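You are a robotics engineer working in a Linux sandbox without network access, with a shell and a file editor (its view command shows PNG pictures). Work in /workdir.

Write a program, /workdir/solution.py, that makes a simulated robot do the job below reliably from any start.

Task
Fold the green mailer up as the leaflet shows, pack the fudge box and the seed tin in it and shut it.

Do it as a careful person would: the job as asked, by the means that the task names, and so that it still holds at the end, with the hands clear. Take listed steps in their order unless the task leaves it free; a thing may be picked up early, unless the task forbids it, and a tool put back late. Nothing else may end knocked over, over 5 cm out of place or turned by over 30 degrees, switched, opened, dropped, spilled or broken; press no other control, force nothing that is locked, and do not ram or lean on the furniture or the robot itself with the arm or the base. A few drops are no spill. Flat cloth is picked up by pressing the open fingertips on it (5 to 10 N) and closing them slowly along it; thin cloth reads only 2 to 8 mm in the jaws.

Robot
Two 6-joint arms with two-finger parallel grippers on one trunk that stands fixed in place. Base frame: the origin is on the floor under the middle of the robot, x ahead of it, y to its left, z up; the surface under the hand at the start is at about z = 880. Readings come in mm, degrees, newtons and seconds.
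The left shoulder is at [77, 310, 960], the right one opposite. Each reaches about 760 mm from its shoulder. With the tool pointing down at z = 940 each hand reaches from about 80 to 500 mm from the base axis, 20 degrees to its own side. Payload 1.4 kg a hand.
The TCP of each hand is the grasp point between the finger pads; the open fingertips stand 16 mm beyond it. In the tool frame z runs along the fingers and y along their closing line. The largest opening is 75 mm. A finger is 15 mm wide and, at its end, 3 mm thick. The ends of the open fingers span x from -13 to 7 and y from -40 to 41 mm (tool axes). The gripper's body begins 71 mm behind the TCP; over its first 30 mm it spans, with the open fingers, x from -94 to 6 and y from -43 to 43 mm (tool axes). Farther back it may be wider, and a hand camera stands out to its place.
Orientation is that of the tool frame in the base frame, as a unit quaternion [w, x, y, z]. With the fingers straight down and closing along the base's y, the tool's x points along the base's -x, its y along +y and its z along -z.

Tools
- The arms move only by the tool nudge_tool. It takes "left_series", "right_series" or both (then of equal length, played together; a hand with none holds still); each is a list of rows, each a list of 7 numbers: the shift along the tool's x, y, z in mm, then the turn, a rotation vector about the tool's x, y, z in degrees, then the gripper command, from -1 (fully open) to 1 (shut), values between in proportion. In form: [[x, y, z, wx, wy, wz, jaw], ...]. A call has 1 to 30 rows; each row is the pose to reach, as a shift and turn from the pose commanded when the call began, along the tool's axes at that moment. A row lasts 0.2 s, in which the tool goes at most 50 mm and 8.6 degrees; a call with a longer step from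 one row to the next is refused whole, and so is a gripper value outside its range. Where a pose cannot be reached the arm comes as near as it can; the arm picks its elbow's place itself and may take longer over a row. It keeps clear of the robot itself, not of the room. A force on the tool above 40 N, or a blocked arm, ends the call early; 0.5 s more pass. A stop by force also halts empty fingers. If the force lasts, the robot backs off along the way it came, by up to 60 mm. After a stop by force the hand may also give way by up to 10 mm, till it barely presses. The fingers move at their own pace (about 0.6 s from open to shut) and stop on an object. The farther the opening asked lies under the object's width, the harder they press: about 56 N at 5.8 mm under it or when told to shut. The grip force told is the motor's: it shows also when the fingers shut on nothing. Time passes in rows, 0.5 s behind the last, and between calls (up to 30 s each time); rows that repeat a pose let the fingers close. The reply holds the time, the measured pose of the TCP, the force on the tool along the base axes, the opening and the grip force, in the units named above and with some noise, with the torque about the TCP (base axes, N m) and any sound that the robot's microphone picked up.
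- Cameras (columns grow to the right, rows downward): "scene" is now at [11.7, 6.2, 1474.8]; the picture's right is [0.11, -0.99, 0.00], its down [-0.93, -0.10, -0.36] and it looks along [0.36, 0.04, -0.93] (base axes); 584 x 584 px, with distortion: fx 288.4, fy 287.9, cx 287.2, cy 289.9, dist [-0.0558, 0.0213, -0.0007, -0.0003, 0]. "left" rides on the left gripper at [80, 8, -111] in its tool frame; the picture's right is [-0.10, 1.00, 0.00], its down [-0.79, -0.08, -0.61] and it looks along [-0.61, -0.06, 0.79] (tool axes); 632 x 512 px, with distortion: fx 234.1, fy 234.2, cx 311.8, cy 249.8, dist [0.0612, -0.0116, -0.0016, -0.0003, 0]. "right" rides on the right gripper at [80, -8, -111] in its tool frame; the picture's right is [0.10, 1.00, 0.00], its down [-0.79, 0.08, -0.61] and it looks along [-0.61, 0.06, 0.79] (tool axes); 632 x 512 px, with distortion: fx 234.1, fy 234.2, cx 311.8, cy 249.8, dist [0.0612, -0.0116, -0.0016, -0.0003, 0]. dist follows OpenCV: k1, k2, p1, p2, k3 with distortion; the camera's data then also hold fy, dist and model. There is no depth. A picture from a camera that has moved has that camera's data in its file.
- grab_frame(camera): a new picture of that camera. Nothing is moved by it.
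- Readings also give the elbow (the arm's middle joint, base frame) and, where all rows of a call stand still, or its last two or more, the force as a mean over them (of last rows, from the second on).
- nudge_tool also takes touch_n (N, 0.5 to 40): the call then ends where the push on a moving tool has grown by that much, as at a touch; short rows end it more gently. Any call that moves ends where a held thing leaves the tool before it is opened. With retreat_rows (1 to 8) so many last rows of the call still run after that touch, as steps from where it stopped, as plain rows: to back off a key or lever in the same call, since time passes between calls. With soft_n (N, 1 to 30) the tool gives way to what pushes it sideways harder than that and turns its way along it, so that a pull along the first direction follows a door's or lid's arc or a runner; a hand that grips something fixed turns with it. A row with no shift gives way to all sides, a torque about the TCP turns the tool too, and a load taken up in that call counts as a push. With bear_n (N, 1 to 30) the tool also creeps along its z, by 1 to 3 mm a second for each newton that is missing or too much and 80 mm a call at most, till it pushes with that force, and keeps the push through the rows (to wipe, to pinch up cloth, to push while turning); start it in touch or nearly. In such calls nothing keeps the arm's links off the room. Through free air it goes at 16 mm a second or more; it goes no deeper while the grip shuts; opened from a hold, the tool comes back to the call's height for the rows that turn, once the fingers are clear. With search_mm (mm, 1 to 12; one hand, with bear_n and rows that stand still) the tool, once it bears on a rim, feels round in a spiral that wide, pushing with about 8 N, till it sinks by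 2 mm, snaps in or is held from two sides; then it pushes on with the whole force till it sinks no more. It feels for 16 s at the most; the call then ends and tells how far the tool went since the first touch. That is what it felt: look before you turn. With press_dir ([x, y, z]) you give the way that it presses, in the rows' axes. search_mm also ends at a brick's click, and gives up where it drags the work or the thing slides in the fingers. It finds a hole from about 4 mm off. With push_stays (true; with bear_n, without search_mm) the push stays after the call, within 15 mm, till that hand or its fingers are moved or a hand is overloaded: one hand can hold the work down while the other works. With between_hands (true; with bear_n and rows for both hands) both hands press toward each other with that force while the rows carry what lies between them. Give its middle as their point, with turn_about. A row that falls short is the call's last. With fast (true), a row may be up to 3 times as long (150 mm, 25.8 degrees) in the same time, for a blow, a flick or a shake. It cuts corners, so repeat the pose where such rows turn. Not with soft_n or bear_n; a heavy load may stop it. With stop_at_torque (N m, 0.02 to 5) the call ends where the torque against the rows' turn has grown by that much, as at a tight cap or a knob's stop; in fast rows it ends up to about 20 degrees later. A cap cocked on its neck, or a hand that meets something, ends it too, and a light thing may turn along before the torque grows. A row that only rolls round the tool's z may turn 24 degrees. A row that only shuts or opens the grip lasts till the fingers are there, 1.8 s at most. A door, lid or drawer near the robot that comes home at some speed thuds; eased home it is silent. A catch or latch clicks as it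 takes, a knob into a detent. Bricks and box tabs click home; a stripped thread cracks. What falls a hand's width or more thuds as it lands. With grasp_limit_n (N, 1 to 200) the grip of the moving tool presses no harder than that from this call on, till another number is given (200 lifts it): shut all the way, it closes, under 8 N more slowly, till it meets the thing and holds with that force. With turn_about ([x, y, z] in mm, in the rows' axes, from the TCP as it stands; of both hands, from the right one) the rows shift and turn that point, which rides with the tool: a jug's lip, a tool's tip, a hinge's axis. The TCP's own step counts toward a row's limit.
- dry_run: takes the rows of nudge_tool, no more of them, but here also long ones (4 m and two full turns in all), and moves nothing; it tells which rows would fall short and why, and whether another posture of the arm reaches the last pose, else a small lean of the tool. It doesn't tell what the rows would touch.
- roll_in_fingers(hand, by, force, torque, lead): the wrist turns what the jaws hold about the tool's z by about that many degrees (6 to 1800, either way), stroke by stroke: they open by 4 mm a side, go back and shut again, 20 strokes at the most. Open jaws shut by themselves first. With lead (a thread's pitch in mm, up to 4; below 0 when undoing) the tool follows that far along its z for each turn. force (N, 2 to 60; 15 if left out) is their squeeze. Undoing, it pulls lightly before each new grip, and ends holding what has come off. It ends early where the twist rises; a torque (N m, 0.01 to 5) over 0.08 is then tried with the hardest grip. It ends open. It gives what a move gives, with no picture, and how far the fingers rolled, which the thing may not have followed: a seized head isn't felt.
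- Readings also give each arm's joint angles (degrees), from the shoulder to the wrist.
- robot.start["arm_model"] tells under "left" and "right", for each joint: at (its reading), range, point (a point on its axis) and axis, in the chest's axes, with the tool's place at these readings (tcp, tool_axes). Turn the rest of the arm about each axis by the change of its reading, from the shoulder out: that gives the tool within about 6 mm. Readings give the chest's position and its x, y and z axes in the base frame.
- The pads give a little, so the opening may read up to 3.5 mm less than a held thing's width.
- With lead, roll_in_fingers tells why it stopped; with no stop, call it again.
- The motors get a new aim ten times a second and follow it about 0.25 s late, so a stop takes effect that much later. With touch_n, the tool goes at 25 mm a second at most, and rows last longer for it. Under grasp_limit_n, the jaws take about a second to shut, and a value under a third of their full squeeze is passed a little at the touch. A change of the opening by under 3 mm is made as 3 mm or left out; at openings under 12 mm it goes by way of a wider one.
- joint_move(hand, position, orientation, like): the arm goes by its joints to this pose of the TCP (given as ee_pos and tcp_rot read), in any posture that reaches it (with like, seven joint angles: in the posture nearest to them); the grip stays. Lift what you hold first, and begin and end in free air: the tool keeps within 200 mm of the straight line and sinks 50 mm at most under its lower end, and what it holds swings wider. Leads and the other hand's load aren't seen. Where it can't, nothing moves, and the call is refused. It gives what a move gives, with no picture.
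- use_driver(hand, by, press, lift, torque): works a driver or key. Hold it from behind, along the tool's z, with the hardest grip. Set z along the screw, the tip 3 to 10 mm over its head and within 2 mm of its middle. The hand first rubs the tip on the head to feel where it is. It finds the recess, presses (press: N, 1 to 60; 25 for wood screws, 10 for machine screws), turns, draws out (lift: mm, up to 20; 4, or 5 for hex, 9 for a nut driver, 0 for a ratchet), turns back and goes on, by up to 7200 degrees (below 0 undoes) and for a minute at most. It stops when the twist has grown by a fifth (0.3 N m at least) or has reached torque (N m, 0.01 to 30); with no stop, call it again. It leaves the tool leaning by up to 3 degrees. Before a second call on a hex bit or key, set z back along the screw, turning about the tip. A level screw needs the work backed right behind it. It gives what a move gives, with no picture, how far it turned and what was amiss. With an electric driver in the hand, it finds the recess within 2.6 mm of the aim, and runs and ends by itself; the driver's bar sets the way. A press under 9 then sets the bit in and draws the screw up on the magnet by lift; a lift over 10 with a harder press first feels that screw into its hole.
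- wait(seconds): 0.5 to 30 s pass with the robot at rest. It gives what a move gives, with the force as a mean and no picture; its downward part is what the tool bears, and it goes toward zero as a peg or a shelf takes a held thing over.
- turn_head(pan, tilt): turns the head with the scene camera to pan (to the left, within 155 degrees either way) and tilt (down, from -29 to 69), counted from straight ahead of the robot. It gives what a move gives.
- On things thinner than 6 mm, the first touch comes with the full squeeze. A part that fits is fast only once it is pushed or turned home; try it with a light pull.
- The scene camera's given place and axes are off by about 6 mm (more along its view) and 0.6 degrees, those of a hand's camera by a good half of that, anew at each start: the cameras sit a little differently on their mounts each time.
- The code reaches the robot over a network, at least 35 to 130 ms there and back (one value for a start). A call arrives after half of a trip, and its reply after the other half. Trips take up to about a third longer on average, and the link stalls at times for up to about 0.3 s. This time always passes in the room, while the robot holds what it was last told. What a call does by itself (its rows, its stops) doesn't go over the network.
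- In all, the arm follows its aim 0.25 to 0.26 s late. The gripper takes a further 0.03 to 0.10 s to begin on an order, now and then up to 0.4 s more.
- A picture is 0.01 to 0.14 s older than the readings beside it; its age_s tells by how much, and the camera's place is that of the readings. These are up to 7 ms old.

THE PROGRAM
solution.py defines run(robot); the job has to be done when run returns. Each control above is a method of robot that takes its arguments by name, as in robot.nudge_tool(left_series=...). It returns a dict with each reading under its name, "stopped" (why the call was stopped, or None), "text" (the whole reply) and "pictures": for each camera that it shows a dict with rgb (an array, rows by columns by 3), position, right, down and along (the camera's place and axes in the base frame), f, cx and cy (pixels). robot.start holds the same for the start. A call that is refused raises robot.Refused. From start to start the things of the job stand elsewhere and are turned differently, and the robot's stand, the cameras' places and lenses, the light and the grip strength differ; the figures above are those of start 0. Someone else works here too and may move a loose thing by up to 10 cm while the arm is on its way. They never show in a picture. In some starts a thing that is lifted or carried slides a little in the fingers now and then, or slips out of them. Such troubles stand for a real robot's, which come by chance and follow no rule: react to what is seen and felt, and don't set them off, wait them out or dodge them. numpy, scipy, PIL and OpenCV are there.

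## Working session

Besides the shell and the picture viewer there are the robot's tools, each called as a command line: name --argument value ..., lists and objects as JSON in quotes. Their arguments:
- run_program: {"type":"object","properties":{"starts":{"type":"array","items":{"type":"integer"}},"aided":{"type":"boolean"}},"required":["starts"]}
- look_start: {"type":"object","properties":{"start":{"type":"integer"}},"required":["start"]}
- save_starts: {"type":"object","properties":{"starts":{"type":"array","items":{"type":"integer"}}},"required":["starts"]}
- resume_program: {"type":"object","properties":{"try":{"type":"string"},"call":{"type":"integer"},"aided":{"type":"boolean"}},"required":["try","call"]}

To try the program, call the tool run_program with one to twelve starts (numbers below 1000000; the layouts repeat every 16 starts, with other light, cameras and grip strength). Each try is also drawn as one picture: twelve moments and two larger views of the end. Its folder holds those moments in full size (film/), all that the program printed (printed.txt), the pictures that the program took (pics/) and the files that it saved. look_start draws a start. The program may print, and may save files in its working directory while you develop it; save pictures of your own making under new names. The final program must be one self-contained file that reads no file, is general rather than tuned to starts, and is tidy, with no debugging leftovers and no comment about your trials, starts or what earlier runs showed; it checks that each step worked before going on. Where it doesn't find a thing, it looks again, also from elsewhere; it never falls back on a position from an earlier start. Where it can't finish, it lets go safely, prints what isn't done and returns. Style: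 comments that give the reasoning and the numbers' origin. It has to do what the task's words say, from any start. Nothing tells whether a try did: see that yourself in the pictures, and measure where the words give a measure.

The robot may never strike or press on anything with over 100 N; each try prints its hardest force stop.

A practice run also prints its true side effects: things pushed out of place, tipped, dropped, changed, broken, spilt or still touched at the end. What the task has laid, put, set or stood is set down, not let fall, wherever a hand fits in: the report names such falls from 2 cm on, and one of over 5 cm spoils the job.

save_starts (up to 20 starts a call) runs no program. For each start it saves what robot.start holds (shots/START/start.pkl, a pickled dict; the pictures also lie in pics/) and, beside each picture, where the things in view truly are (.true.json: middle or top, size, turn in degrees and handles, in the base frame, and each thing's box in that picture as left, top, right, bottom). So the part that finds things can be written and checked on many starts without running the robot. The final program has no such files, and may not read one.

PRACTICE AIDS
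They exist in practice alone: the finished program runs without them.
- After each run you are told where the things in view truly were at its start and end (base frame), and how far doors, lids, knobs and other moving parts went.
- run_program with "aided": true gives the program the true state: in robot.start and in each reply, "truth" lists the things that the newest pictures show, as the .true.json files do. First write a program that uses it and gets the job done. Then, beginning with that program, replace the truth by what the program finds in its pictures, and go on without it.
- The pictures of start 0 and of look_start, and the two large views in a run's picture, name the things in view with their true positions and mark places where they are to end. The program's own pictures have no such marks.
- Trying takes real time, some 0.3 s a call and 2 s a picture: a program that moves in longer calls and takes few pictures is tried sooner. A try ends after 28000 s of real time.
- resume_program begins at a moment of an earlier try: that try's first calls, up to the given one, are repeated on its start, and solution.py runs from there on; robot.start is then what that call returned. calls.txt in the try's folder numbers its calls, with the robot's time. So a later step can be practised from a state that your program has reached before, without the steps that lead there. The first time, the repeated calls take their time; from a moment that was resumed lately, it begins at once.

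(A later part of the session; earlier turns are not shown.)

```bash
cd /workdir; ls; ls src dev; wc -l src/*; ls runs | tail -20
```

```text
dev
pics
runs
shots
solution.py
src
start0
v
dev:
L
beam.py
c1.pkl
c2.pkl
c5.pkl
c6.pkl
c7.pkl
cal1.py
cal2.py
camerr.py
camlib.py
clear.py
core.py
e_.py
ed.py
fake.py
fg1.py
fg2.py
fg3.py
fing.py
fit0.py
fit1.py
fl1.py
fviews.pkl
g1.py
g1x.py
g2.py
g2x.py
g3.py
g3x.py
g4.py
g5.py
g6.py
gcases.pkl
gcases2.pkl
geo.py
goods_list.py
hcases.pkl
how.py
how2.py
k1.pkl
k1.py
k2.py
kin.py
lab.py
lg
map7.py
mk.py
mont.py
mot.py
o1.py
o10.py
o11.pkl
o11.py
o12.py
o13.py
o14.pkl
o14.py
o15.py
o16.py
o17.py
o18.py
o19.py
o2.py
o20.py
o21.py
o3.pkl
o3.py
o4.py
o5.py
o6.py
o7.py
o8.py
o9.py
off.py
old
opt.py
p1.py
p2.py
p3.py
p4.py
p5.py
p6.py
p7.py
pcases.pkl
pk1.py
pk2.py
plan.py
plan_views.py
pm.py
probe1.py
probe2.py
scases.pkl
setup.py
sites.py
sm
steps.py
stiff.py
tips.py
top.py
tr.py
tv.py
vis.py
wrap.py
x1.py
x2.py
x3.py

src:
a_geometry.py
b_arm.py
c_mailer.py
d_vision.py
e_motion.py
f_job.py
  113 src/a_geometry.py
  155 src/b_arm.py
  102 src/c_mailer.py
  341 src/d_vision.py
  200 src/e_motion.py
  886 src/f_job.py
 1797 total
077_start52
077_start53
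077_start54
077_start55
077_start56
077_start60
077_start61
077_start62
078_start58
078_start59
078_start63
078_start64
078_start65
078_start67
078_start68
078_start71
078_start72
078_start76
078_start77
078_start78
```

```bash
cd /workdir; cat src/f_job*
```

```text
# --------------------------------------------------------------------------------------- job

class Packer(Body):
    """The job. Every step begins and ends with both hands free."""

    def __init__(self, robot):
        super().__init__(robot)
        # The folds as last seen, and as they spring back to if the action in hand fails. self.box
        # has them as they should be by now.
        self.seen, self.sprung = {}, {}
        self.table = None
        self.goods = {}  # where each was seen last
        self.clicked = set()  # the arms on whose side the tabs were heard to go home

    # ----------------------------------------------------------------------- looking and checking

    def aim(self, *arguments, **options):
        return self.box.aim(*arguments, **options)

    def fold(self, name):
        return self.box.folds.get(name, 0)

    def expect(self, folds):
        self.box = self.box.bent(folds)

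    def look(self):
        views = [self.view()] + [self.view(arm) for arm in self.arms]
        guesses = [self.box.folds, self.seen, {**self.box.folds, **self.sprung}]
        if 12 < self.fold('back') < 45:  # then the lid about balances the rest and may tip it up
            guesses.append({**self.box.folds, 'base': self.fold('back')})
        guesses = [folds for k, folds in enumerate(guesses) if folds not in guesses[:k]]
        self.box = track(views, self.box, guesses)
        self.seen = self.box.folds

    def approach(self, stand_offs):
        """Travel to aims near the mailer (by arm, as functions, since the mailer may be moved
        meanwhile) and look, until the hands stand where they should."""
        for _ in range(3):
            for arm, aim in stand_offs.items():
                self.travel(arm, aim())
            self.look()
            if all(apart(arm.aim.pose, aim().pose)[0] < 15 for arm, aim in stand_offs.items()):
                return
        raise Trouble('the mailer does not lie still')

    def park(self, arm):
        """Out of the scene camera's way, beside the table's middle."""
        spot = [300, 480, 970] if arm is self.left else [270, -380, 980]
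        self.travel(arm, Aim(pose(turn(V, 180), spot), OPEN))

    def watch(self, arm):
        """Point the hand at the mailer from its side, where the camera sees walls and lid edge-on.
        Of the postures that do so, the nearest one is best."""
        site = Box(level(*self.box.pose[:3, 3], -90), {})
        postures = [leaning(*lean, azimuth) for lean in ((58, 0), (58, 30), (45, 30))
                    for azimuth in (0, -40, 190)]
        aims = [site.aim(arm, (0, 30, 50) - 235 * axes[:, 2], axes, OPEN) for axes in postures]
        aims.sort(key=lambda aim: abs(arm.solve(aim.pose)[0][5] - arm.solve(arm.aim.pose)[0][5]) // 60)
        self.travel(arm, self.choose(aims, lambda aim: [{arm: aim}]))

    def stand_back(self):
        for arm in self.arms:
            self.watch(arm)
        self.look()
        self.sprung = {}

    def step(self, what, action, done):
        """Do an action, stand back and look, and repeat it if it has not worked."""
        for _ in range(5):
            if done():
                return
            try:
                action()
            except (Trouble, self.robot.Refused) as trouble:
                print(f'{what}: {trouble}')
                # Both stop pushing first, or the one would shove the mailer once the other is off.
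                self.move({arm: [arm.aim.withdrawn(0)] for arm in self.arms})
                for arm in self.arms:
                    self.release(arm)
            self.stand_back()
        if not done():
            raise Trouble('it did not work in five goes')

    # ------------------------------------------------------------------------------- getting ready

    def find_blank(self):
        """The flat blank by the scene camera as it is read, turning the head if need be."""
        for pan in (None, 10, 50, -30):
            if pan is not None:
                self.robot.turn_head(pan=pan, tilt=65)
            view = self.picture('scene')
            rough = search_box(view, self.box, 400, np.arange(-180, 180, 5), cell=8)[1]
            score, blank = search_box(view, rough, 20, np.arange(-4, 5), cell=3)
            if score > 0.6:
                return view, blank
        raise Trouble('the mailer is not to be seen')

    def viewpoints(self, arm, seed):
        """Five postures like those of the work, as unlike each other as can be, from which the
        hand's camera sees a good part of the blank past the fingers."""
        rng = np.random.default_rng(seed)
        site, cloud = Box(level(*self.box.pose[:3, 3], -90), {}), self.box.cloud()
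        aims = []
        for _ in range(400):
            aim = site.aim(arm, rng.uniform([-40, -90, 75], [200, 90, 150]),
                           leaning(*rng.uniform([0, -15, -200], [60, 40, 20])), OPEN)
            x, y, z = apply(inv(aim.pose @ arm.mount), cloud).T
            visible = (np.abs(x) < 1.25 * z) & (y > -z) & (y < 0.4 * np.abs(x) - 0.1 * z)
            if visible.mean() > 0.45 and self.ease({arm: aim}) > 20:
                aims.append(aim)
        if len(aims) < 5:
            raise Trouble(f'the mailer lies out of reach of the {arm.name} hand')
        angles = np.array([arm.solve(aim.pose)[0] for aim in aims])
        angles /= angles.std(0)
        chosen = [np.linalg.norm(angles - angles.mean(0), axis=1).argmin()]
        while len(chosen) < 5:
            chosen.append(np.linalg.norm(angles[:, None] - angles[chosen], axis=2).min(1).argmax())
        return [aims[k] for k in sorted(chosen, key=lambda k: angles[k, 5])]

    def get_ready(self):
        """Calibrate arms and cameras on the flat blank, which must lie still meanwhile."""
        for arm in self.arms:
            self.park(arm)
        _, blank = self.find_blank()
        for go in range(4):
            self.box, shots = blank, {arm: [] for arm in self.arms}
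            for arm in self.arms:
                for aim in self.viewpoints(arm, go):
                    self.travel(arm, aim)
                    shots[arm].append(self.picture(arm.name))
                self.park(arm)
            scene, blank = self.find_blank()
            if (apart(blank.pose, self.box.pose) < [6, 2.5]).all():
                self.box = calibrate(shots, blank)
                if self.box:
                    break
        else:
            self.box = blank
            raise Trouble('the hand cameras get no good look at the mailer')
        for arm in self.arms:
            arm.aim = Aim(arm.true_pose(arm.command), OPEN)
        read = scene.pose
        fit_box([scene], self.box, (0, 0, 0), {}, (6, 0.6), (14, 10, 6, 4, 3, 3))
        self.scene_error = inv(read) @ scene.pose
        self.table = Table(scene, self.box)
        # Later the raised lid may hide them from the scene camera.
        self.goods = {name: self.spot(scene, name, MIDDLE, 380) for name in GOODS}

    # ---------------------------------------------------------------------------- moving the mailer

    def pinch(self, arm, grip):
        """Close the open jaws on card; empty they would read 0, on one layer they read 2."""
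        self.move({arm: [grip.opened(arm.aim.gap), grip.opened(0)]}, step=25, hold=2)
        if self.width(arm) < 0.8:
            raise Trouble(f'the {arm.name} hand has missed the card')

    def feel_table(self, arm, aim):
        """How far below an aim the fingertip meets the table. It is felt for in small steps,
        because along its fingers the arm is stiff (up to 8 N per mm)."""
        felt = []
        for drop in range(-4, 17, 2):
            self.move({arm: [aim.moved(shift(-drop * Z))]})
            felt.append(np.array([self.lag(arm)[2], self.upward_force(arm)]))
            lag, force = felt[-1] - np.min(felt, axis=0)
            if lag > 1.8 or force > 6:
                return drop - max(lag, 2)
        raise Trouble(f'the {arm.name} hand does not meet the table')

    def free_way(self, x, y, yaw=-90):
        """Poses through which the mailer can be slid, without meeting anything or leaving the
        table, to as near x, y as can be, with the lid pointing away from the robot."""
        start = self.box.pose
        cloud = Box(np.eye(4), self.box.folds).cloud()
        cloud = cloud[cloud[:, 2] < 50]  # the rest passes over the goods
        handle = shift([75, -68, 0])  # where it is held

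        def room(at):
            return self.table.room(apply(at, cloud))

        def passable(way):
            return all(room(between(A @ handle, B @ handle, share) @ inv(handle)) >= needed
                       for A, B in zip([start] + way, way) for share in np.arange(0.1, 1.05, 0.1))

        needed = min(room(start) - 2, 4)
        changes = product(range(-50, 51, 10), range(-40, 141, 10), range(-20, 21, 5))
        # A mm toward or away from the robot, or a degree, costs more reach than a mm sideways.
        for dx, dy, angle in sorted(changes, key=lambda d: np.linalg.norm(np.multiply(d, (2.5, 1, 12)))):
            # Farther to the left, the left hand reaches the lid better if that points left too.
            site = level(x + dx, y + dy, start[2, 3], yaw + angle + dy / 8)
            sideways_first = pose(site[:3, :3], [start[0, 3], *site[1:3, 3]])
            for way in ([site], [sideways_first, site]):
                if room(site) > 9 and passable(way):
                    return way
        raise Trouble('there is no room on the table')

    def push_blank(self):
        """Nearer than x = 220 the shoulder plate keeps the hands from the blank's front edge. So
        push the side that is farther out by its edge, till that half of the front is clear."""
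        def shortfall(arm):
            return 226 - apply(self.box.pose, (-85 * arm.side, -131, 0))[0]

        def at_edge(posture, travel, drop=0, force=0):
            return self.aim(arm, (205, travel - 68, 2 - drop), leaning(*posture), 0, force * V)

        arm = min(self.arms, key=shortfall)
        for _ in range(4):
            if shortfall(arm) < 7:
                return
            # At these leans the wrist stands over the fingertip, which slides without jamming.
            how = self.choose([(14, 0, 180), (-14, 0, 0), (0, -14, 90)],
                              lambda how: [{arm: at_edge(how, -9, -45)}])
            self.approach({arm: lambda: at_edge(how, -9, -45)})
            drop = self.feel_table(arm, at_edge(how, -9))
            self.move({arm: [at_edge(how, -9, drop - 3), at_edge(how, -9, drop - 1.2)]}, hold=1)
            # The blank turns as it goes, so the front moves only 0.6 times as far as the finger.
            travel = min(shortfall(arm) / 0.6, 45)
            self.move({arm: [at_edge(how, travel, drop - 1.2, 1.5)]}, step=8, hold=1)
            self.move({arm: [at_edge(how, travel - 12, -5), at_edge(how, travel - 12, -45)]})
            self.look()

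    def hold_front(self, arms, way=()):
        """Pinch the front wall with the first of the arms that can, slide the mailer through the
        poses of a way and hold it down. Returns the aim of that grip."""
        def grip(box, arm, u, lean, azimuth):
            # An ear that is folded in takes up the corner.
            point = (min(u, 62) if self.ears_in(arm) else u, -68, 30)
            return box.aim(arm, apply(folded('base', box.folds), point), leaning(lean, 3, azimuth))

        boxes = [Box(at, {}) for at in way]
        how = self.choose(product(arms, (75, 35), (28, 40, 15), (180, 0)),
                          lambda how: [{how[0]: grip(box, *how)} for box in [self.box] + boxes])
        arm = how[0]
        self.approach({arm: lambda: grip(self.box, *how).withdrawn(66).opened(40)})
        self.pinch(arm, grip(self.box, *how))
        self.expect({'base': 0})
        if way:
            self.box = Box(way[-1], self.box.folds)
            self.move({arm: [grip(box, *how).moved(shift(2 * Z)) for box in boxes]},
                      step=16, swing=5)
        self.move({arm: [grip(self.box, *how).pressing(-6 * Z)]})
        return grip(self.box, *how)

    def slide(self, x, y, near_enough=(35, 10)):
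        """Bring the mailer to a workplace, unless it lies near enough (mm, degrees) already."""
        way = self.free_way(x, y)
        if (apart(self.box.pose, way[-1]) > near_enough).any():
            self.hold_front(self.arms[::-1], way)
            # Opened less, a finger would rub on the wall as that springs back, and lift it.
            self.release(min(self.arms, key=self.width), 56)
            self.expect({'base': self.seen.get('base', 0)})

    def slide_tray(self, left_by=0, near_enough=(30, 7)):
        """Bring the tray left_by mm from its place midway between the arms. With the lid in the
        way of a grip, it is slid between the open fingers of both hands."""
        def at_wall(box, arm, posture, off=0, force=0):
            # The fingers stand on their lower corners, 5 mm from the middle of their tips.
            return box.aim(arm, (113 + off, 0, 42), leaning(*posture), OPEN, -force * U)

        way = self.free_way(372, 40 + left_by, left_by / 8 - 90)
        if (apart(self.box.pose, way[-1]) < near_enough).all():
            return
        boxes = [Box(at, self.box.folds) for at in way]
        how = {arm: self.choose(product((35, 25, 50), (0, -20), (180, 0)), lambda posture: [
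            {arm: at_wall(box, arm, posture)} for box in [self.box] + boxes]) for arm in self.arms}
        self.approach({arm: lambda arm=arm: at_wall(self.box, arm, how[arm], 25).withdrawn(25)
                       for arm in self.arms})
        self.move({arm: [at_wall(self.box, arm, how[arm], *push) for push in ((12, 0), (0, 6))]
                   for arm in self.arms}, step=10)
        self.box = boxes[-1]
        for box in boxes:
            self.move({arm: [at_wall(box, arm, how[arm], 0, 6)] for arm in self.arms},
                      step=12, swing=4, hold=1)
        self.move({arm: [at_wall(self.box, arm, how[arm], off) for off in (0, 25)]
                   for arm in self.arms}, step=12)
        self.stand_back()

    def tilted(self, arm, grip, roll, pitch):
        """A grip turned so that it rolls the mailer over the base's edge on this hand's side.
        The weight hangs behind a grip on the front wall; pitch bends that wall to bear it."""
        motion = about([-108 * arm.side, 0, 0], V, -roll * arm.side) @ about([0, -66.5, 1.5], U, pitch)
        return grip.moved(shift(Z) @ self.box.pose @ motion @ inv(self.box.pose))

    def push(self, arm, name, folds, point, axes, force=0):
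        """The aim of shut fingers behind a point of a panel, with the creases at these angles."""
        frame = folded(name, {**self.box.folds, **folds})
        return self.aim(arm, apply(frame, (*point, CARD / 2 - 7)), axes, 0, force * frame[:3, 2])

    # ---------------------------------------------------------------------------- front and back

    def on_one_finger(self, arm, point, side, gap, posture, pitch, force):
< truncated lines 291-595 >
...r, half):
        """A good as the view shows it. With wood all round, it lies not on the board but lower."""
        def at_height(place, board):
            return shift((self.box.pose[2, 3] + board + GOODS[name][2] / 2 - place[2, 3]) * Z) @ place

        good = find_good(view, name, at_height(near, BOARD), half)
        if good is not None:
            around = apply(good, np.insert(SQUARE * GOODS[name][:2] * [0.3, 0.9], 2, -10, axis=1))
            columns, rows = view.project(around).T
            if map_coordinates(view.wood(good[:3, 3]), [rows, columns], order=0).all():
                return find_good(view, name, at_height(good, 0), 20)
        return good

    def find(self, name):
        """Look for a good with the scene camera: with the arms aside, and with the head turned."""
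        for pan in (None, -30, 30, 0):
            if pan is not None:
                for arm in self.arms:
                    self.park(arm)
                self.robot.turn_head(pan=pan, tilt=65)
            good = self.spot(self.view(), name, MIDDLE, 380)
            if good is not None:
                return good
        raise Trouble(f'the {name} is not to be seen')

    def pack(self, name, u, squeeze):
        """Take a good by its long sides and set it down u mm to the right of the base's middle.
        There the hand must lean 28 degrees away from the open lid. If it cannot take the good at
        that slant, the good touches down with one end and swivels level in the light grip."""
        def grip(arm, slant, angle):
            foot = good @ level(0, 0, -GOODS[name][2] / 2, angle)
            return Box(foot, {}).aim(arm, (0, 0, 4), leaning(0, slant, -90), OPEN)

        def stances(how):
            aim = grip(*how)
            return [{how[0]: aim.withdrawn(*off)} for off in ((0, 0), (0, 45), (55, 30))]

        def best_grip():
            while sites:
                self.slide_tray(sites[0], (25, 5))
                clear = [how for how in product(self.arms[::-1], (28, 40, 14, 0), (90, -90))
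                         if all(self.clear_of_mailer(how[0], s[how[0]]) for s in stances(how))]
                with suppress(Trouble):
                    return self.choose(clear, stances)
                sites.pop(0)
            raise Trouble(f'the {name} lies out of reach')

        def place():
            return self.aim(arm, (-arm.side * u, 6, CARD + 4), leaning(0, max(how[1], 28), -90))

        def holds():
            return self.width(arm) > GOODS[name][1] - 7

        def check_grip():
            if not holds():
                raise Trouble(f'the {name} is not in the hand')

        def set_down(aim, above):
            self.move({arm: [aim.withdrawn(0, above), aim.withdrawn(0, 15), aim]}, hold=1)
            self.move({arm: [aim.opened(63)] * 2}, grasp_limit_n=200)
            self.move({arm: [aim.opened(63).withdrawn(20, 55)]}, step=30)

        # The tray stands well away from the goods: at most as far as the right hand reaches into it.
        sites = [60, 95]
        good = self.find(name) if self.goods[name] is None else self.goods[name]
        for _ in range(5):
            how = best_grip()
            arm = how[0]
            if arm is self.left:
                self.park(self.right)
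            self.travel(arm, grip(*how).withdrawn(55, 30))
            before, good = good, self.spot(self.view(arm), name, good, 120)
            if good is None:
                self.park(arm)
                good = self.find(name)
            if (apart(before, good) < [15, 20]).all():
                break
        else:
            raise Trouble(f'the {name} does not lie still')
        self.goods[name] = good
        self.travel(arm, grip(*how).withdrawn(0, 45))
        self.move({arm: [grip(*how)]}, step=15, hold=1)
        taken = arm.aim.opened(0)
        self.move({arm: [taken]}, grasp_limit_n=squeeze)
        check_grip()
        load = [(x, 0, 12 - x * sind(how[1]), 32) for x in (-30, 0, 30)]
        try:
            self.move({arm: [taken.withdrawn(0, 35)]}, step=15)
            check_grip()
            self.travel(arm, place().withdrawn(0, 100), load)
            check_grip()
            self.look()
            set_down(place(), 90)
        finally:
            if arm.aim.gap == 0 and holds():  # something went wrong on the way: put it back
                self.travel(arm, taken.withdrawn(0, 35), load)
                set_down(taken, 30)

    def is_packed(self, name):
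        """Whether the scene camera shows the good on the base, clear of walls and wings."""
        near = self.box.pose @ shift((CARD + GOODS[name][2] / 2) * Z)
        good = find_good(self.view(), name, near, 60)
        if good is None:
            return False
        corners = np.insert(SQUARE * GOODS[name][:2] / 2, 2, 0, axis=1)
        return bool((np.abs(apply(inv(near) @ good, corners)[:, :2]) < [88, 72]).all())

    # ---------------------------------------------------------------------------------------- lid

    def on_panel(self, name, folds, u, v, inside=0):
        """A point of the blank, inside mm off the middle of the card, with these folds changed."""
        return apply(folded(name, {**self.box.folds, **folds}), (u, v, CARD / 2 + inside))

    def take_flap(self):
        """The left hand holds the lid by the tuck flap."""
        def grip():
            tilt = self.fold('back') + self.fold('lid') + self.fold('flap') - 90
            return self.aim(self.left, self.on_panel('flap', {}, 60, 286.5),
                            turn(U, tilt) @ leaning(50, 0, 0))

        self.approach({self.left: lambda: grip().withdrawn(60).opened(50)})
        self.pinch(self.left, grip())

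    def fold_flap(self):
        """One left finger pushes the flap over, till the other comes down behind the lid and the
        jaws can squeeze the two together. The right hand, which holds the lid, bears the push.
        So as to twist that grip little, the finger pushes high up and near the middle."""
        left, right, held = self.left, self.right, self.right.aim

        def jaws(angle, gap=58, force=0, radius=48):
            tilt = turn(U, self.fold('back') + self.fold('lid') - 90)
            axes = tilt @ leaning(65, 10, 180)
            # The finger's lower corner, which does the pushing, is 6 mm under its middle.
            finger = self.on_panel('flap', {'flap': angle}, 18, 261.5 + radius, -3) + 6 * Z
            return self.aim(left, finger - gap / 2 * axes[:, 1], axes, gap,
                            -force * (turn(U, angle) @ tilt)[:, 1])

        self.travel(left, jaws(-28, radius=100))
        self.expect({'flap': 65})
        self.move({left: [jaws(-28)]})
        # The flap goes no further than 115 degrees.
        for angle, gap in ((8, 58), (32, 58), (55, 58), (90, 58), (108, 54), (120, 45)):
            push = jaws(angle, gap, 5)
            self.move({left: [push], right: [held.pressing(-push.force * [1, 1, 0] * (angle < 90))]})
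            if self.lag(left)[2] > 15:
                raise Trouble('the flap does not give way')
        self.move({left: [left.aim]}, hold=5)
        self.move({left: [jaws(105, 62), jaws(80, 62), jaws(55, 62), jaws(40, 62, radius=85)]})

    def fork(self, arm, u, inside, gap=62, lid=None):
        """The aim of jaws that reach over the lid's edge from the side."""
        lid = self.fold('lid') if lid is None else lid
        posture = (75, 0, 180) if arm is self.right else (55, 0, 0)
        return self.aim(arm, self.on_panel('lid', {'lid': lid}, u, 193.5, inside),
                        turn(U, self.fold('back') + lid - 90) @ leaning(*posture), gap)

    def take_wing(self, arm):
        """The open jaws come from behind the wing and slide over the lid's edge, which wedges the
        wing in; shut, they press it flat against the lid."""
        self.approach({arm: lambda: self.fork(arm, 180, -48)})
        self.expect({arm.name + ' wing': 170})
        self.move({arm: [self.fork(arm, *at) for at in ((140, -48), (130, -10), (100, 8))]}, step=18)
        self.move({arm: [self.fork(arm, 68, 8)]}, step=12)
        self.move({arm: [self.fork(arm, 68, 2, 0)]}, hold=3)

    def leave_wing(self, arm):
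        """Pressed flat for some seconds, the wing springs back to about 100 degrees."""
        self.expect({arm.name + ' wing': 100})
        self.move({arm: [self.fork(arm, *at) for at in [(68, 2)] * 3 + [(110, 8), (160, 0)]]}, step=16)

    def fold_lid_edges(self):
        left, right = self.left, self.right
        self.slide_tray(0, (20, 4))
        self.take_flap()
        self.take_wing(right)
        self.release(left)
        # Seen edge-on and against the leaflet, the held lid is misjudged by up to 7 degrees.
        upright = {name: self.fold(name) for name in ('back', 'lid')}
        self.take_wing(left)
        self.expect(upright)
        self.move({left: [left.aim]}, hold=15)
        self.leave_wing(left)
        self.fold_flap()
        # A push on the upright lid would only slide the mailer. Held as it is now, the lid can be
        # swung forward, and then keeps a slant on which a finger can bear down.
        most = self.choose((55, 50, 45, 40), lambda lid: [{right: self.fork(right, 68, 2, 0, lid)}], 0, 1)
        rest = 0.6 * most - 6
        self.move({right: [self.fork(right, 68, 2, 0, lid)
                           for lid in np.linspace(self.fold('lid'), most, 7)[1:]]}, hold=6)
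        self.move({right: [self.fork(right, 68, 2, 0, lid) for lid in np.linspace(most, rest, 4)[1:]]})
        self.expect({'lid': rest})
        self.leave_wing(right)

    def lid_edges_in(self):
        return (min(self.fold('left wing'), self.fold('right wing')) > 86 and self.fold('flap') > 48
                and self.fold('lid') > 12)

    def shut(self):
        """The flap has to be bent past square to get in behind the front wall. So the left hand
        draws the lid half down, takes the corner of lid and flap between its jaws and squeezes it
        while it guides the flap in; a right finger keeps the mailer from sliding away."""
        left, right = self.left, self.right

        def jaws(pitch):
            return turn(U, pitch) @ leaning(27, 0, 180)

        def on_lid(lid, pitch, depth=40, gap=54, force=0):
            """The far finger on the lid, depth mm from its corner."""
            off = 1.5 + depth * sind(max(pitch - lid, 0))
            point = self.on_panel('lid', {'lid': lid}, 0, 261.5 - depth, -off)
            return self.aim(left, point + gap / 2 * jaws(pitch)[:, 1], jaws(pitch), gap, -force * Z)

        def drawing(lid):
            # The pad rubs down the lid as it goes, which holds the light mailer on the table. But
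            # the flap's edge would jam on the near finger unless that has risen past it by then.
            return on_lid(lid, np.interp(lid, [16, 36], [20, -5]),
                          np.interp(lid, [8, 40, 50], [5, 10, 18]), OPEN)

        def check_way():
            # When all goes well, the hand stays within 7 mm of its aim.
            if np.linalg.norm(self.lag(left)) > 12:
                raise Trouble('the lid has jammed')

        def astride(lid, flap, force=0):
            back = self.on_panel('lid', {'lid': lid}, 0, 221.5, -1.5)
            front = self.on_panel('flap', {'lid': lid, 'flap': flap}, 0, 301.5, -1.5)
            return self.aim(left, (back + front) / 2, jaws(lid + flap / 2 - 90),
                            np.linalg.norm(back - front), force * V)

        def backstop(force=0, off=0):
            return self.aim(right, (25, 71 + off, 42), leaning(50, -15, -80), 0, -force * V)

        self.slide_tray()
        start = min(self.fold('lid'), 45) - 7
        self.approach({left: lambda: drawing(start).withdrawn(65),
                       right: lambda: backstop(off=24).withdrawn(45)})
        self.expect({'lid': 90, 'flap': 90})
        self.sprung = {'lid': 42, 'flap': 68}
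        self.move({left: [drawing(start)], right: [backstop(off=13), backstop()]})
        self.move({left: [drawing(lid) for lid in np.linspace(start, 50, 7)[1:]]}, step=8, hold=1)
        check_way()
        self.move({left: [astride(56, 66)]}, step=12)
        for way, force in ([(52, 85)], 2), ([(55, 97), (57, 109)], 4), ([(66, 109)], 4), ([(73, 108)], 3):
            check_way()
            self.move({left: [astride(*angles, force) for angles in way], right: [backstop(force)]},
                      step=12, hold=1)
        self.move({left: [on_lid(74, 25), on_lid(77, 10), on_lid(84, 0), on_lid(90, -8, force=3),
                          on_lid(91, -8, force=10)]}, step=8, hold=6)
        self.move({left: [on_lid(90, -8).withdrawn(0, up) for up in (0, 8, 25, 60)],
                   right: [backstop(off=20), backstop(off=24).withdrawn(45)]}, step=12)

    def let_go(self):
        """Open both hands and take them away, as far as that can still be done."""
        for action, arm in product((self.release, self.park), self.arms):
            try:
                action(arm)
            except (Trouble, self.robot.Refused) as trouble:
                print(f'The {arm.name} hand stays where it is: {trouble}.')

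    def steps(self):
        """What is to be done, how, and what shows that it is done."""
        return [
            ('raise the front wall', self.raise_front, lambda: self.fold('front') > 70),
            # At first the finger would lift the base, so that is held. Then the lid sweeps over the
            # base, and holding the side panel next to it is enough.
            ('lift the lid', lambda: self.raise_back(45, 76, 0), lambda: self.fold('back') > 25),
            ('raise the back wall', lambda: self.raise_back(178, 136, 20),
             lambda: self.fold('back') > 57),
            ('fold the left ears in', self.fold_left_ears, lambda: self.ears_in(self.left)),
            ('fold the right ears in', self.fold_right_ears, lambda: self.ears_in(self.right)),
            ('lock the right side', self.lock_right_side, lambda: self.side_locked(self.right)),
            ('lock the left side', self.lock_left_side, lambda: self.side_locked(self.left)),
            # 9 N carry the light carton and leave it whole; the tin bears more.
            ('pack the fudge box', lambda: self.pack('fudge box', -34, 9),
             lambda: self.is_packed('fudge box')),
            ('pack the seed tin', lambda: self.pack('seed tin', 38, 16),
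             lambda: self.is_packed('seed tin')),
            ('fold wings and flap in', self.fold_lid_edges, self.lid_edges_in),
            ('shut the lid', self.shut, lambda: self.fold('lid') > 86 and self.fold('flap') > 80)]


def run(robot):
    packer = Packer(robot)
    steps = packer.steps()
    try:
        packer.get_ready()
        while steps:
            packer.step(*steps[0])
            steps.pop(0)
    except (Trouble, robot.Refused) as trouble:
        print(f'Stopped: {trouble}. Not done: {"; ".join(step[0] for step in steps)}.')
        packer.let_go()
```

```bash
cd /workdir; sed -n 288,600p src/f_job.py
```

```text
    # ---------------------------------------------------------------------------- front and back

    def on_one_finger(self, arm, point, side, gap, posture, pitch, force):
        """The aim that stands the near (side 1) or far (-1) finger on a point."""
        lean, azimuth, yaw = posture
        jaws = turn(Z, yaw) @ turn(U, pitch)
        # The finger is 15 mm wide, so it stands on a corner when it leans.
        return self.aim(arm, point + side * gap / 2 * jaws[:, 1] + 7 * sind(lean) * Z,
                        jaws @ leaning(lean, 0, azimuth), gap, force)

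    def raise_front(self):
        """No finger gets under flat card, but a pad pressed against the cut edge lifts it by
        friction. That is too weak for the front crease, 65 mm away, and enough for the back one,
        198 mm away. So the other hand holds the back wall down while all before it is lifted. The
        bend that stays keeps the edge in the air, and the finger takes it again, lower down. Now
        the holding hand steps over onto the base, and the front wall can be pushed over."""
        def on_arc(how, angle, force=10, off=0, drop=0, hinge=-66.5):
            arm, u, posture, pitch, _ = how
            # From 40 degrees on, the edge slides up the pad and the tip gets behind the wall.
            radius = np.interp(angle, [40, 80], [131 + hinge, 53])
            point = np.array([u, hinge - radius * cosd(angle) - off, radius * sind(angle) - drop])
            toward = np.array([0, sind(max(angle, 90)), cosd(max(angle, 90))])
            # Yawed by 3 degrees, the finger meets the edge with its lowest corner.
            return self.on_one_finger(
                arm, point, 1, np.interp(angle, [33, 68], [OPEN, 22]), (*posture, 3),
                np.interp(angle, [50, 150], [pitch, 25]), force * toward)

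        def hold(how, pitch, gap=46, against=0):
            # Nearly in line with the push, or that would spin the blank round the holding finger.
            arm, u, *_, (lean, yaw) = how
            point = [40 - u, 86, CARD - 1.5] - gap * (pitch > 0) * turn(Z, yaw) @ V
            return self.on_one_finger(self.other(arm), point, np.sign(pitch), gap, (lean, 180, yaw),
                                      pitch, (0, -against, -22))

        def stances(how):
            pairs = [((36,), 8), ((68, 7), 3), ((155,), 3), ((0, 0, 8, 3), -12, 0, 2),
                     ((33, 10, 0, 0, 66.5), -5, 0)]
            return [{how[0]: on_arc(how, *at), self.other(how[0]): hold(how, *held)}
                    for at, *held in pairs]

        def check_edge():
            # Without the card before it, the finger would run some 30 mm past its aim.
            if self.lag(arm) @ self.box.pose[:3, 1] > 23:
                raise Trouble('the finger has slipped off the edge')

        flat = self.fold('front') < 13
        if flat:
            self.push_blank()
        how = self.choose([(arm, u, posture, pitch, held) for pitch, posture, u, arm, held in product(
            (6, 14), [(28, 180), (40, 180), (14, 0)], (40, 85), self.arms[::-1],
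            product((40, 35, 44), (0, -10, 20)))], stances, -8)
        arm, holder = how[0], self.other(how[0])
        stand, start = ((-5, 0), 0) if flat else ((8, 46), self.fold('front') - 10)
        # Bent by 33 degrees, the back crease keeps about 5, which hold the edge 17 mm up.
        top = 33 - np.clip(self.fold('back') - 2, 0, 10)
        self.approach({holder: lambda: hold(how, *stand).withdrawn(0, 45),
                       arm: lambda: on_arc(how, start, 0, off=8, drop=-45)})
        self.move({holder: [hold(how, *stand).withdrawn(0, 3), hold(how, *stand)]})
        # The card is 3 mm thick, so the finger must come along the table, which it feels for.
        drop = self.feel_table(arm, on_arc(how, 0, 0, off=8)) if flat else 0
        self.move({arm: [on_arc(how, start, 0, 8, drop), on_arc(how, start, 0, -4, drop)]}, step=8)
        if flat:
            self.move({arm: [on_arc(how, 0, drop=drop + 0.5)], holder: [hold(how, *stand, 4)]},
                      step=12, hold=1)
            check_edge()
            # A corner under the shoulder beam (x < 160) cannot rise: both hands slide it out.
            nearest = self.box.cloud()[:, 0].min()
            if nearest < 162:
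                self.box = self.box.slid(0, (175 - nearest) / self.box.pose[0, 1], 0)
                self.move({arm: [on_arc(how, 0, drop=drop)], holder: [hold(how, *stand)]}, step=5)
                raise Trouble('the blank lay too near and had to be slid out first')
            # Friction holds the pad up on the edge with some 6 N. Beyond that it is on the table.
            for depth in np.arange(2, 10, 1.5):
                if self.upward_force(arm) < 8:
                    self.move({arm: [on_arc(how, 0, drop=drop + depth)]})
            self.expect({'base': 8, 'back': 8})
            self.move({arm: [on_arc(how, angle, drop=drop, hinge=66.5)
                             for angle in (0.5, 1.5, *np.linspace(3, top, 11))]}, hold=6)
            self.move({arm: [on_arc(how, *at, hinge=66.5) for at in ((22, 7), (12, 3), (10, 0, 9))]
                       + [on_arc(how, 3, 0, 8, drop), on_arc(how, 3, 0, -4, drop)]})
            self.move({arm: [on_arc(how, 3, drop=drop)]}, step=12)
            check_edge()
            self.move({holder: [hold(how, -12, gap, 2) for gap in (0, 15, 30, 46)]}, hold=1)
            self.move({holder: [hold(how, 8, against=2)]}, swing=5)
        # Folded far over, the wall presses its ears on the side panels, which bends them back.
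        self.expect({'front': 85, 'left front ear': -16, 'right front ear': -16})
        if start < 38:
            self.move({arm: [on_arc(how, angle, np.interp(angle, [35, 55], [10, 7]), drop=drop)
                             for angle in np.arange(start + 3, 42, 5)]})
        self.move({arm: [on_arc(how, angle, np.interp(angle, [110, 155], [7, 11]))
                         for angle in np.linspace(max(start, 40), 140, 13)[1:]],
                   holder: [hold(how, 3)]}, step=14)
        # The push now runs along the stiff fingers, so the last degrees are taken one by one.
        for angle in (145, 150, 155):
            if self.upward_force(arm) < 17:
                self.move({arm: [on_arc(how, angle, 11)]})
        self.move({arm: [arm.aim]}, hold=12)
        self.move({arm: [on_arc(how, angle, 0) for angle in (140, 120, 100, 85, 70)]
                   + [on_arc(how, 70, 0, drop=-40)]}, step=25)
        self.move({holder: [hold(how, 3).withdrawn(0, 50)]})

    def raise_back(self, held_at, top, hold):
        """The right hand presses on the mailer held_at mm from its middle, so that the bend in the
        back crease lifts the lid off the table. One left finger goes under it from the side, swings
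        lid and back wall over to the angle top and stays there for hold rows."""
        left, right = self.left, self.right

        def under_lid(angle, force=1.5, u=90, lid=None):
            # The pad lies only 25 degrees off the lid, or it would wedge the wing up instead. The
            # hand rolls with the lid, which keeps the other finger off it.
            axes = (turn(Z, angle / 9 - 30) @ turn(V, -25) @ turn(U, 0.62 * angle)
                    @ np.column_stack([-V, Z, -U]))
            # The lid's own crease gives by about a tenth of the wall's angle.
            frame = folded('lid', {'back': angle, 'lid': angle / 10 if lid is None else lid})
            point = apply(frame, (u, 222, -np.interp(angle, [0, 30], [-5, 3])))
            return self.aim(left, point + OPEN / 2 * axes[:, 1], axes, OPEN, force * frame[:3, 2])

        def press():
            # 24 N hold some 10 N sideways by friction.
            return self.aim(right, (held_at, -32, CARD + 2), leaning(30, 0, -110), 0, -24 * Z)

        self.slide(360, 130, (15, 5))
        start, rest = max(self.fold('back') - 12, self.fold('back') / 6), top / 2
        self.approach({right: lambda: press().withdrawn(0, 75),
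                       left: lambda: under_lid(start, 0, 180).withdrawn(0, 35)})
        self.expect({'base': 0, 'back': rest, 'lid': 2, 'left wing': 15})
        self.move({right: [press().withdrawn(0, 4), press()]}, step=25)
        self.move({left: [under_lid(start, 0, 175), under_lid(start, 0)]
                   + [under_lid(angle) for angle in np.linspace(start, top, 9)[1:]]},
                  step=25, hold=hold)
        back = [under_lid(angle, 0, lid=2) for angle in np.linspace(top, rest - 10, 5)[1:]]
        self.move({left: back + [back[-1].withdrawn(90)]}, step=30)
        self.move({right: [press().withdrawn(0, 75)]}, step=30)

    # ------------------------------------------------------------------------------ ears and sides

    def ears_in(self, arm):
        return min(self.fold(f'{arm.name} {wall} ear') for wall in ('back', 'front')) > 62

    def fold_ears(self, arm):
        """Sweep the two ears on this hand's side in to 165 degrees, which leaves about 85."""
        # The mailer lies nearer the left arm, so the wrists need different postures.
        postures = {self.left: [(30, 22, -15), (35, 0, -15)],
                    self.right: [(45, 25, 150), (40, 0, 195)]}[arm]
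        back_axes, front_axes = (leaning(*posture) for posture in postures)
        self.approach({arm: lambda: self.aim(arm, (215, 30, 65), back_axes)})
        for wall, sign, axes in (('back', 1, back_axes), ('front', -1, front_axes)):
            def behind(angle, force=0, radius=50):
                name = f'right {wall} ear'
                return self.push(arm, name, {name: angle}, (105 + radius, 86 * sign), axes, force)

            start = min(self.fold(f'{arm.name} {wall} ear'), 0) - 16
            self.expect({f'{arm.name} {wall} ear': 85})
            self.move({arm: [behind(start, radius=88), behind(start)]
                       + [behind(angle, 1 + angle / 160) for angle in range(5, 166, 20)]},
                      step=45, swing=8, hold=7)
            self.move({arm: [behind(angle) for angle in (135, 105, 75)]
                       + [self.aim(arm, (190, -20, 45), front_axes)]}, step=45, swing=8)

    def fold_left_ears(self):
        self.slide(375, 130, (60, 20))
        self.hold_front([self.right], self.free_way(390, 130))
        self.fold_ears(self.left)
        self.release(self.right)

    def fold_right_ears(self):
        self.slide(390, 130)
        self.hold_front([self.left])
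        self.fold_ears(self.right)
        self.release(self.left)

    def at_side(self, arm, u, z, lean, gap=0, force=(0, 0)):
        """An aim in the cross-section of a side wall, with the jaws closing in that plane. The
        gripper's body points toward the lid, so it is tilted away from it."""
        return self.aim(arm, (u, -20, z), turn(V, lean) @ leaning(0, 18, -90), gap,
                        (force[0], 0, force[1]))

    def astride_side(self, arm, inner, outer, force=(0, 0)):
        """The same, given by the places (u, z) of the two fingertips."""
        du, dz = np.subtract(outer, inner)
        return self.at_side(arm, *np.add(inner, outer) / 2, np.degrees(np.arctan2(-dz, du)),
                            np.hypot(du, dz), force)

    def raise_side(self, arm, grip, roll, pitch, height):
        """The other hand tips the mailer by its grip; a finger goes under the side at this height
        and stands it up, and the jaws take it between them."""
        holder = self.other(arm)
        names = [f'{arm.name} {name}' for name in SIDE]
        if self.fold(names[2]) > 40:
            # Rolled before but not locked, it stands like a hook, which the open jaws go round.
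            self.approach({arm: lambda: self.astride_side(arm, (106, 96), (144, 32)).withdrawn(50)})
            self.move({arm: [self.astride_side(arm, (106, 96), (144, 32))]})
            self.expect({names[0]: 88})
        else:
            self.approach({arm: lambda: self.at_side(arm, 268, height + 35, 52)})
            self.move({arm: [self.at_side(arm, 265, height, 52)],
                       holder: [self.tilted(holder, grip, roll, pitch)]}, step=30, hold=1)
            self.move({arm: [self.at_side(arm, 222, height, 52)]})
            arc = [self.at_side(arm, 108.4 + 112 * cosd(angle) + 4 * sind(angle),
                                1.5 + 112 * sind(angle) - 4 * cosd(angle),
                                52 - max(angle - 70, 0) / 4, force=(-sind(angle), cosd(angle)))
                   for angle in (12 + height / 3, 28, 42, 56, 70, 85, 98)]
            self.expect(dict(zip(names, (90, 28, 15))))
            self.sprung = dict(zip(names, (50, 10, 10)))
            self.move({arm: arc, holder: [self.tilted(holder, grip, 0, pitch).pressing(-8 * Z)]},
                      step=30)
        self.move({arm: [self.astride_side(arm, (73, 100), (118, 56), (-1.5, -1))],
                   holder: [self.tilted(holder, grip, 0, -pitch / 10).pressing(-5 * Z)]}, step=12)

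    def roll_over(self, arm):
        """The outer finger backs the wall, the inner one rolls its top over the ears. Squeezed at
        its foot, the inner wall's tabs click into the slots of the base."""
        self.expect({f'{arm.name} {name}': angle for name, angle in (
            ('front ear', 90), ('back ear', 90), ('wall top', 81), ('inner wall', 99))})
        self.sprung = {f'{arm.name} {name}': angle for name, angle in zip(SIDE, (51, 35, 62))}
        if arm is self.right:
            self.sprung['back'] = 73
        self.expect({'front': 89.5, 'back': 89.5})
        self.move({arm: [self.astride_side(arm, (58, 76), (111, 43), (0, -2)),
                         self.astride_side(arm, (55, 58), (111, 33), (0, -2))]}, step=16)
        self.move({arm: [self.astride_side(arm, (57, 38), (111, 22), (0, -1)),
                         self.astride_side(arm, (72, 17), (111, 13))]}, step=16)
        clicks = self.clicks
        for go in range(4):
            self.move({arm: [self.at_side(arm, 99 + go, 10, -2, 30)]}, step=16, hold=1)
            self.move({arm: [self.at_side(arm, 102 + go, 10, 0)]}, hold=3)
            # Outer wall, ear and inner wall lie within 9.5 mm once the tabs are over their slots.
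            if self.width(arm) < 12:
                # A light grip slides down the outer wall and takes the inner one along. The jaws
                # do not always ease off unless they open a little first.
                grip = self.at_side(arm, 105, 11, 0)
                rows = [grip.opened(13)] * 3 + [grip] * 6 if go else [grip] * 2
                self.move({arm: rows + [self.at_side(arm, 105, 9, 0, force=(0, -11))]},
                          step=6, hold=1, grasp_limit_n=7)
                self.move({arm: [self.at_side(arm, 105, 8, 0, 30), self.at_side(arm, 105, 25, 0, 30)]},
                          step=10, hold=1, grasp_limit_n=200)
            if self.clicks > clicks:
                self.clicked.add(arm)
                return
        raise Trouble('the tabs do not click')

    def side_locked(self, arm):
        """Locked, the three creases add up to 270 degrees; else they spring back to about 150."""
        angles = [self.fold(f'{arm.name} {name}') for name in SIDE]
        return arm in self.clicked and angles[0] > 80 and sum(angles) > 220

    def lock_right_side(self):
        """The back wall still leans out and holds its ear too high for the side to roll over it.
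        So the left hand pulls it upright by the other ear."""
        left, right = self.left, self.right

        def on_ear(wall):
            frame = folded('right back ear', {'back': wall, 'right back ear': self.fold('left back ear')})
            return self.aim(left, apply(frame, (149, 110.5, CARD / 2)),
                            frame[:3, :3] @ turn(Z, -38) @ turn(U, 90))

        self.slide(390, 130)
        self.raise_side(right, self.hold_front([left]), 11.5, 10, 30)
        self.release(left)
        self.approach({left: lambda: on_ear(self.fold('back')).withdrawn(55).opened(35)})
        self.pinch(left, on_ear(self.fold('back')))
        # Past upright, the wall itself would be in the way of the side's top.
        self.move({left: [on_ear(86), on_ear(87).pressing(-6 * Z)]}, step=8, swing=5, hold=1)
        self.expect({'back': 87})
        self.look()
        self.roll_over(right)
        self.release(right)
        self.release(left, 35)

    def hold_right_side(self):
        right = self.right
        self.approach({right: lambda: self.at_side(right, 105, 25, 0, 40).withdrawn(65)})
        grip = self.at_side(right, 105, 25, 0)
        self.pinch(right, grip)
        self.move({right: [grip.pressing(-6 * Z)]})
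        return grip

    def push_wing_back(self):
        """Lifting the lid has bent its left wing forward, where the rising side would catch it."""
        def before_wing(wing, lid):
            point = self.on_panel('right wing', {'right wing': wing, 'lid': lid}, 138, 195, 7)
            return self.aim(self.left, point, turn(V, 52) @ leaning(0, 18, -90))

        self.approach({self.left: lambda: before_wing(45, 0).withdrawn(60)})
        self.expect({'left wing': -5, 'lid': -4})
        # The lid's crease gives nearly as much as the wing's.
        self.move({self.left: [before_wing(45, 0), before_wing(-32, -22)]}, hold=5)
        self.move({self.left: [before_wing(-8, -8), before_wing(-8, -8).withdrawn(70)]})

    def lock_left_side(self):
        self.slide(390, 130)
        grip = self.hold_right_side()
        if not self.ears_in(self.left):
            self.fold_ears(self.left)
        for _ in range(3):
            if self.fold('left wing') > 2:
                self.push_wing_back()
                self.watch(self.left)
                self.look()
        self.raise_side(self.left, grip, 8, 0, 6)
        self.look()
        self.roll_over(self.left)
        self.release(self.left)
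        self.release(self.right)

    # -------------------------------------------------------------------------------------- goods

    def spot(self, view, name, near, half):
        """A good as the view shows it. With wood all round, it lies not on the board but lower."""
        def at_height(place, board):
            return shift((self.box.pose[2, 3] + board + GOODS[name][2] / 2 - place[2, 3]) * Z) @ place

        good = find_good(view, name, at_height(near, BOARD), half)
```

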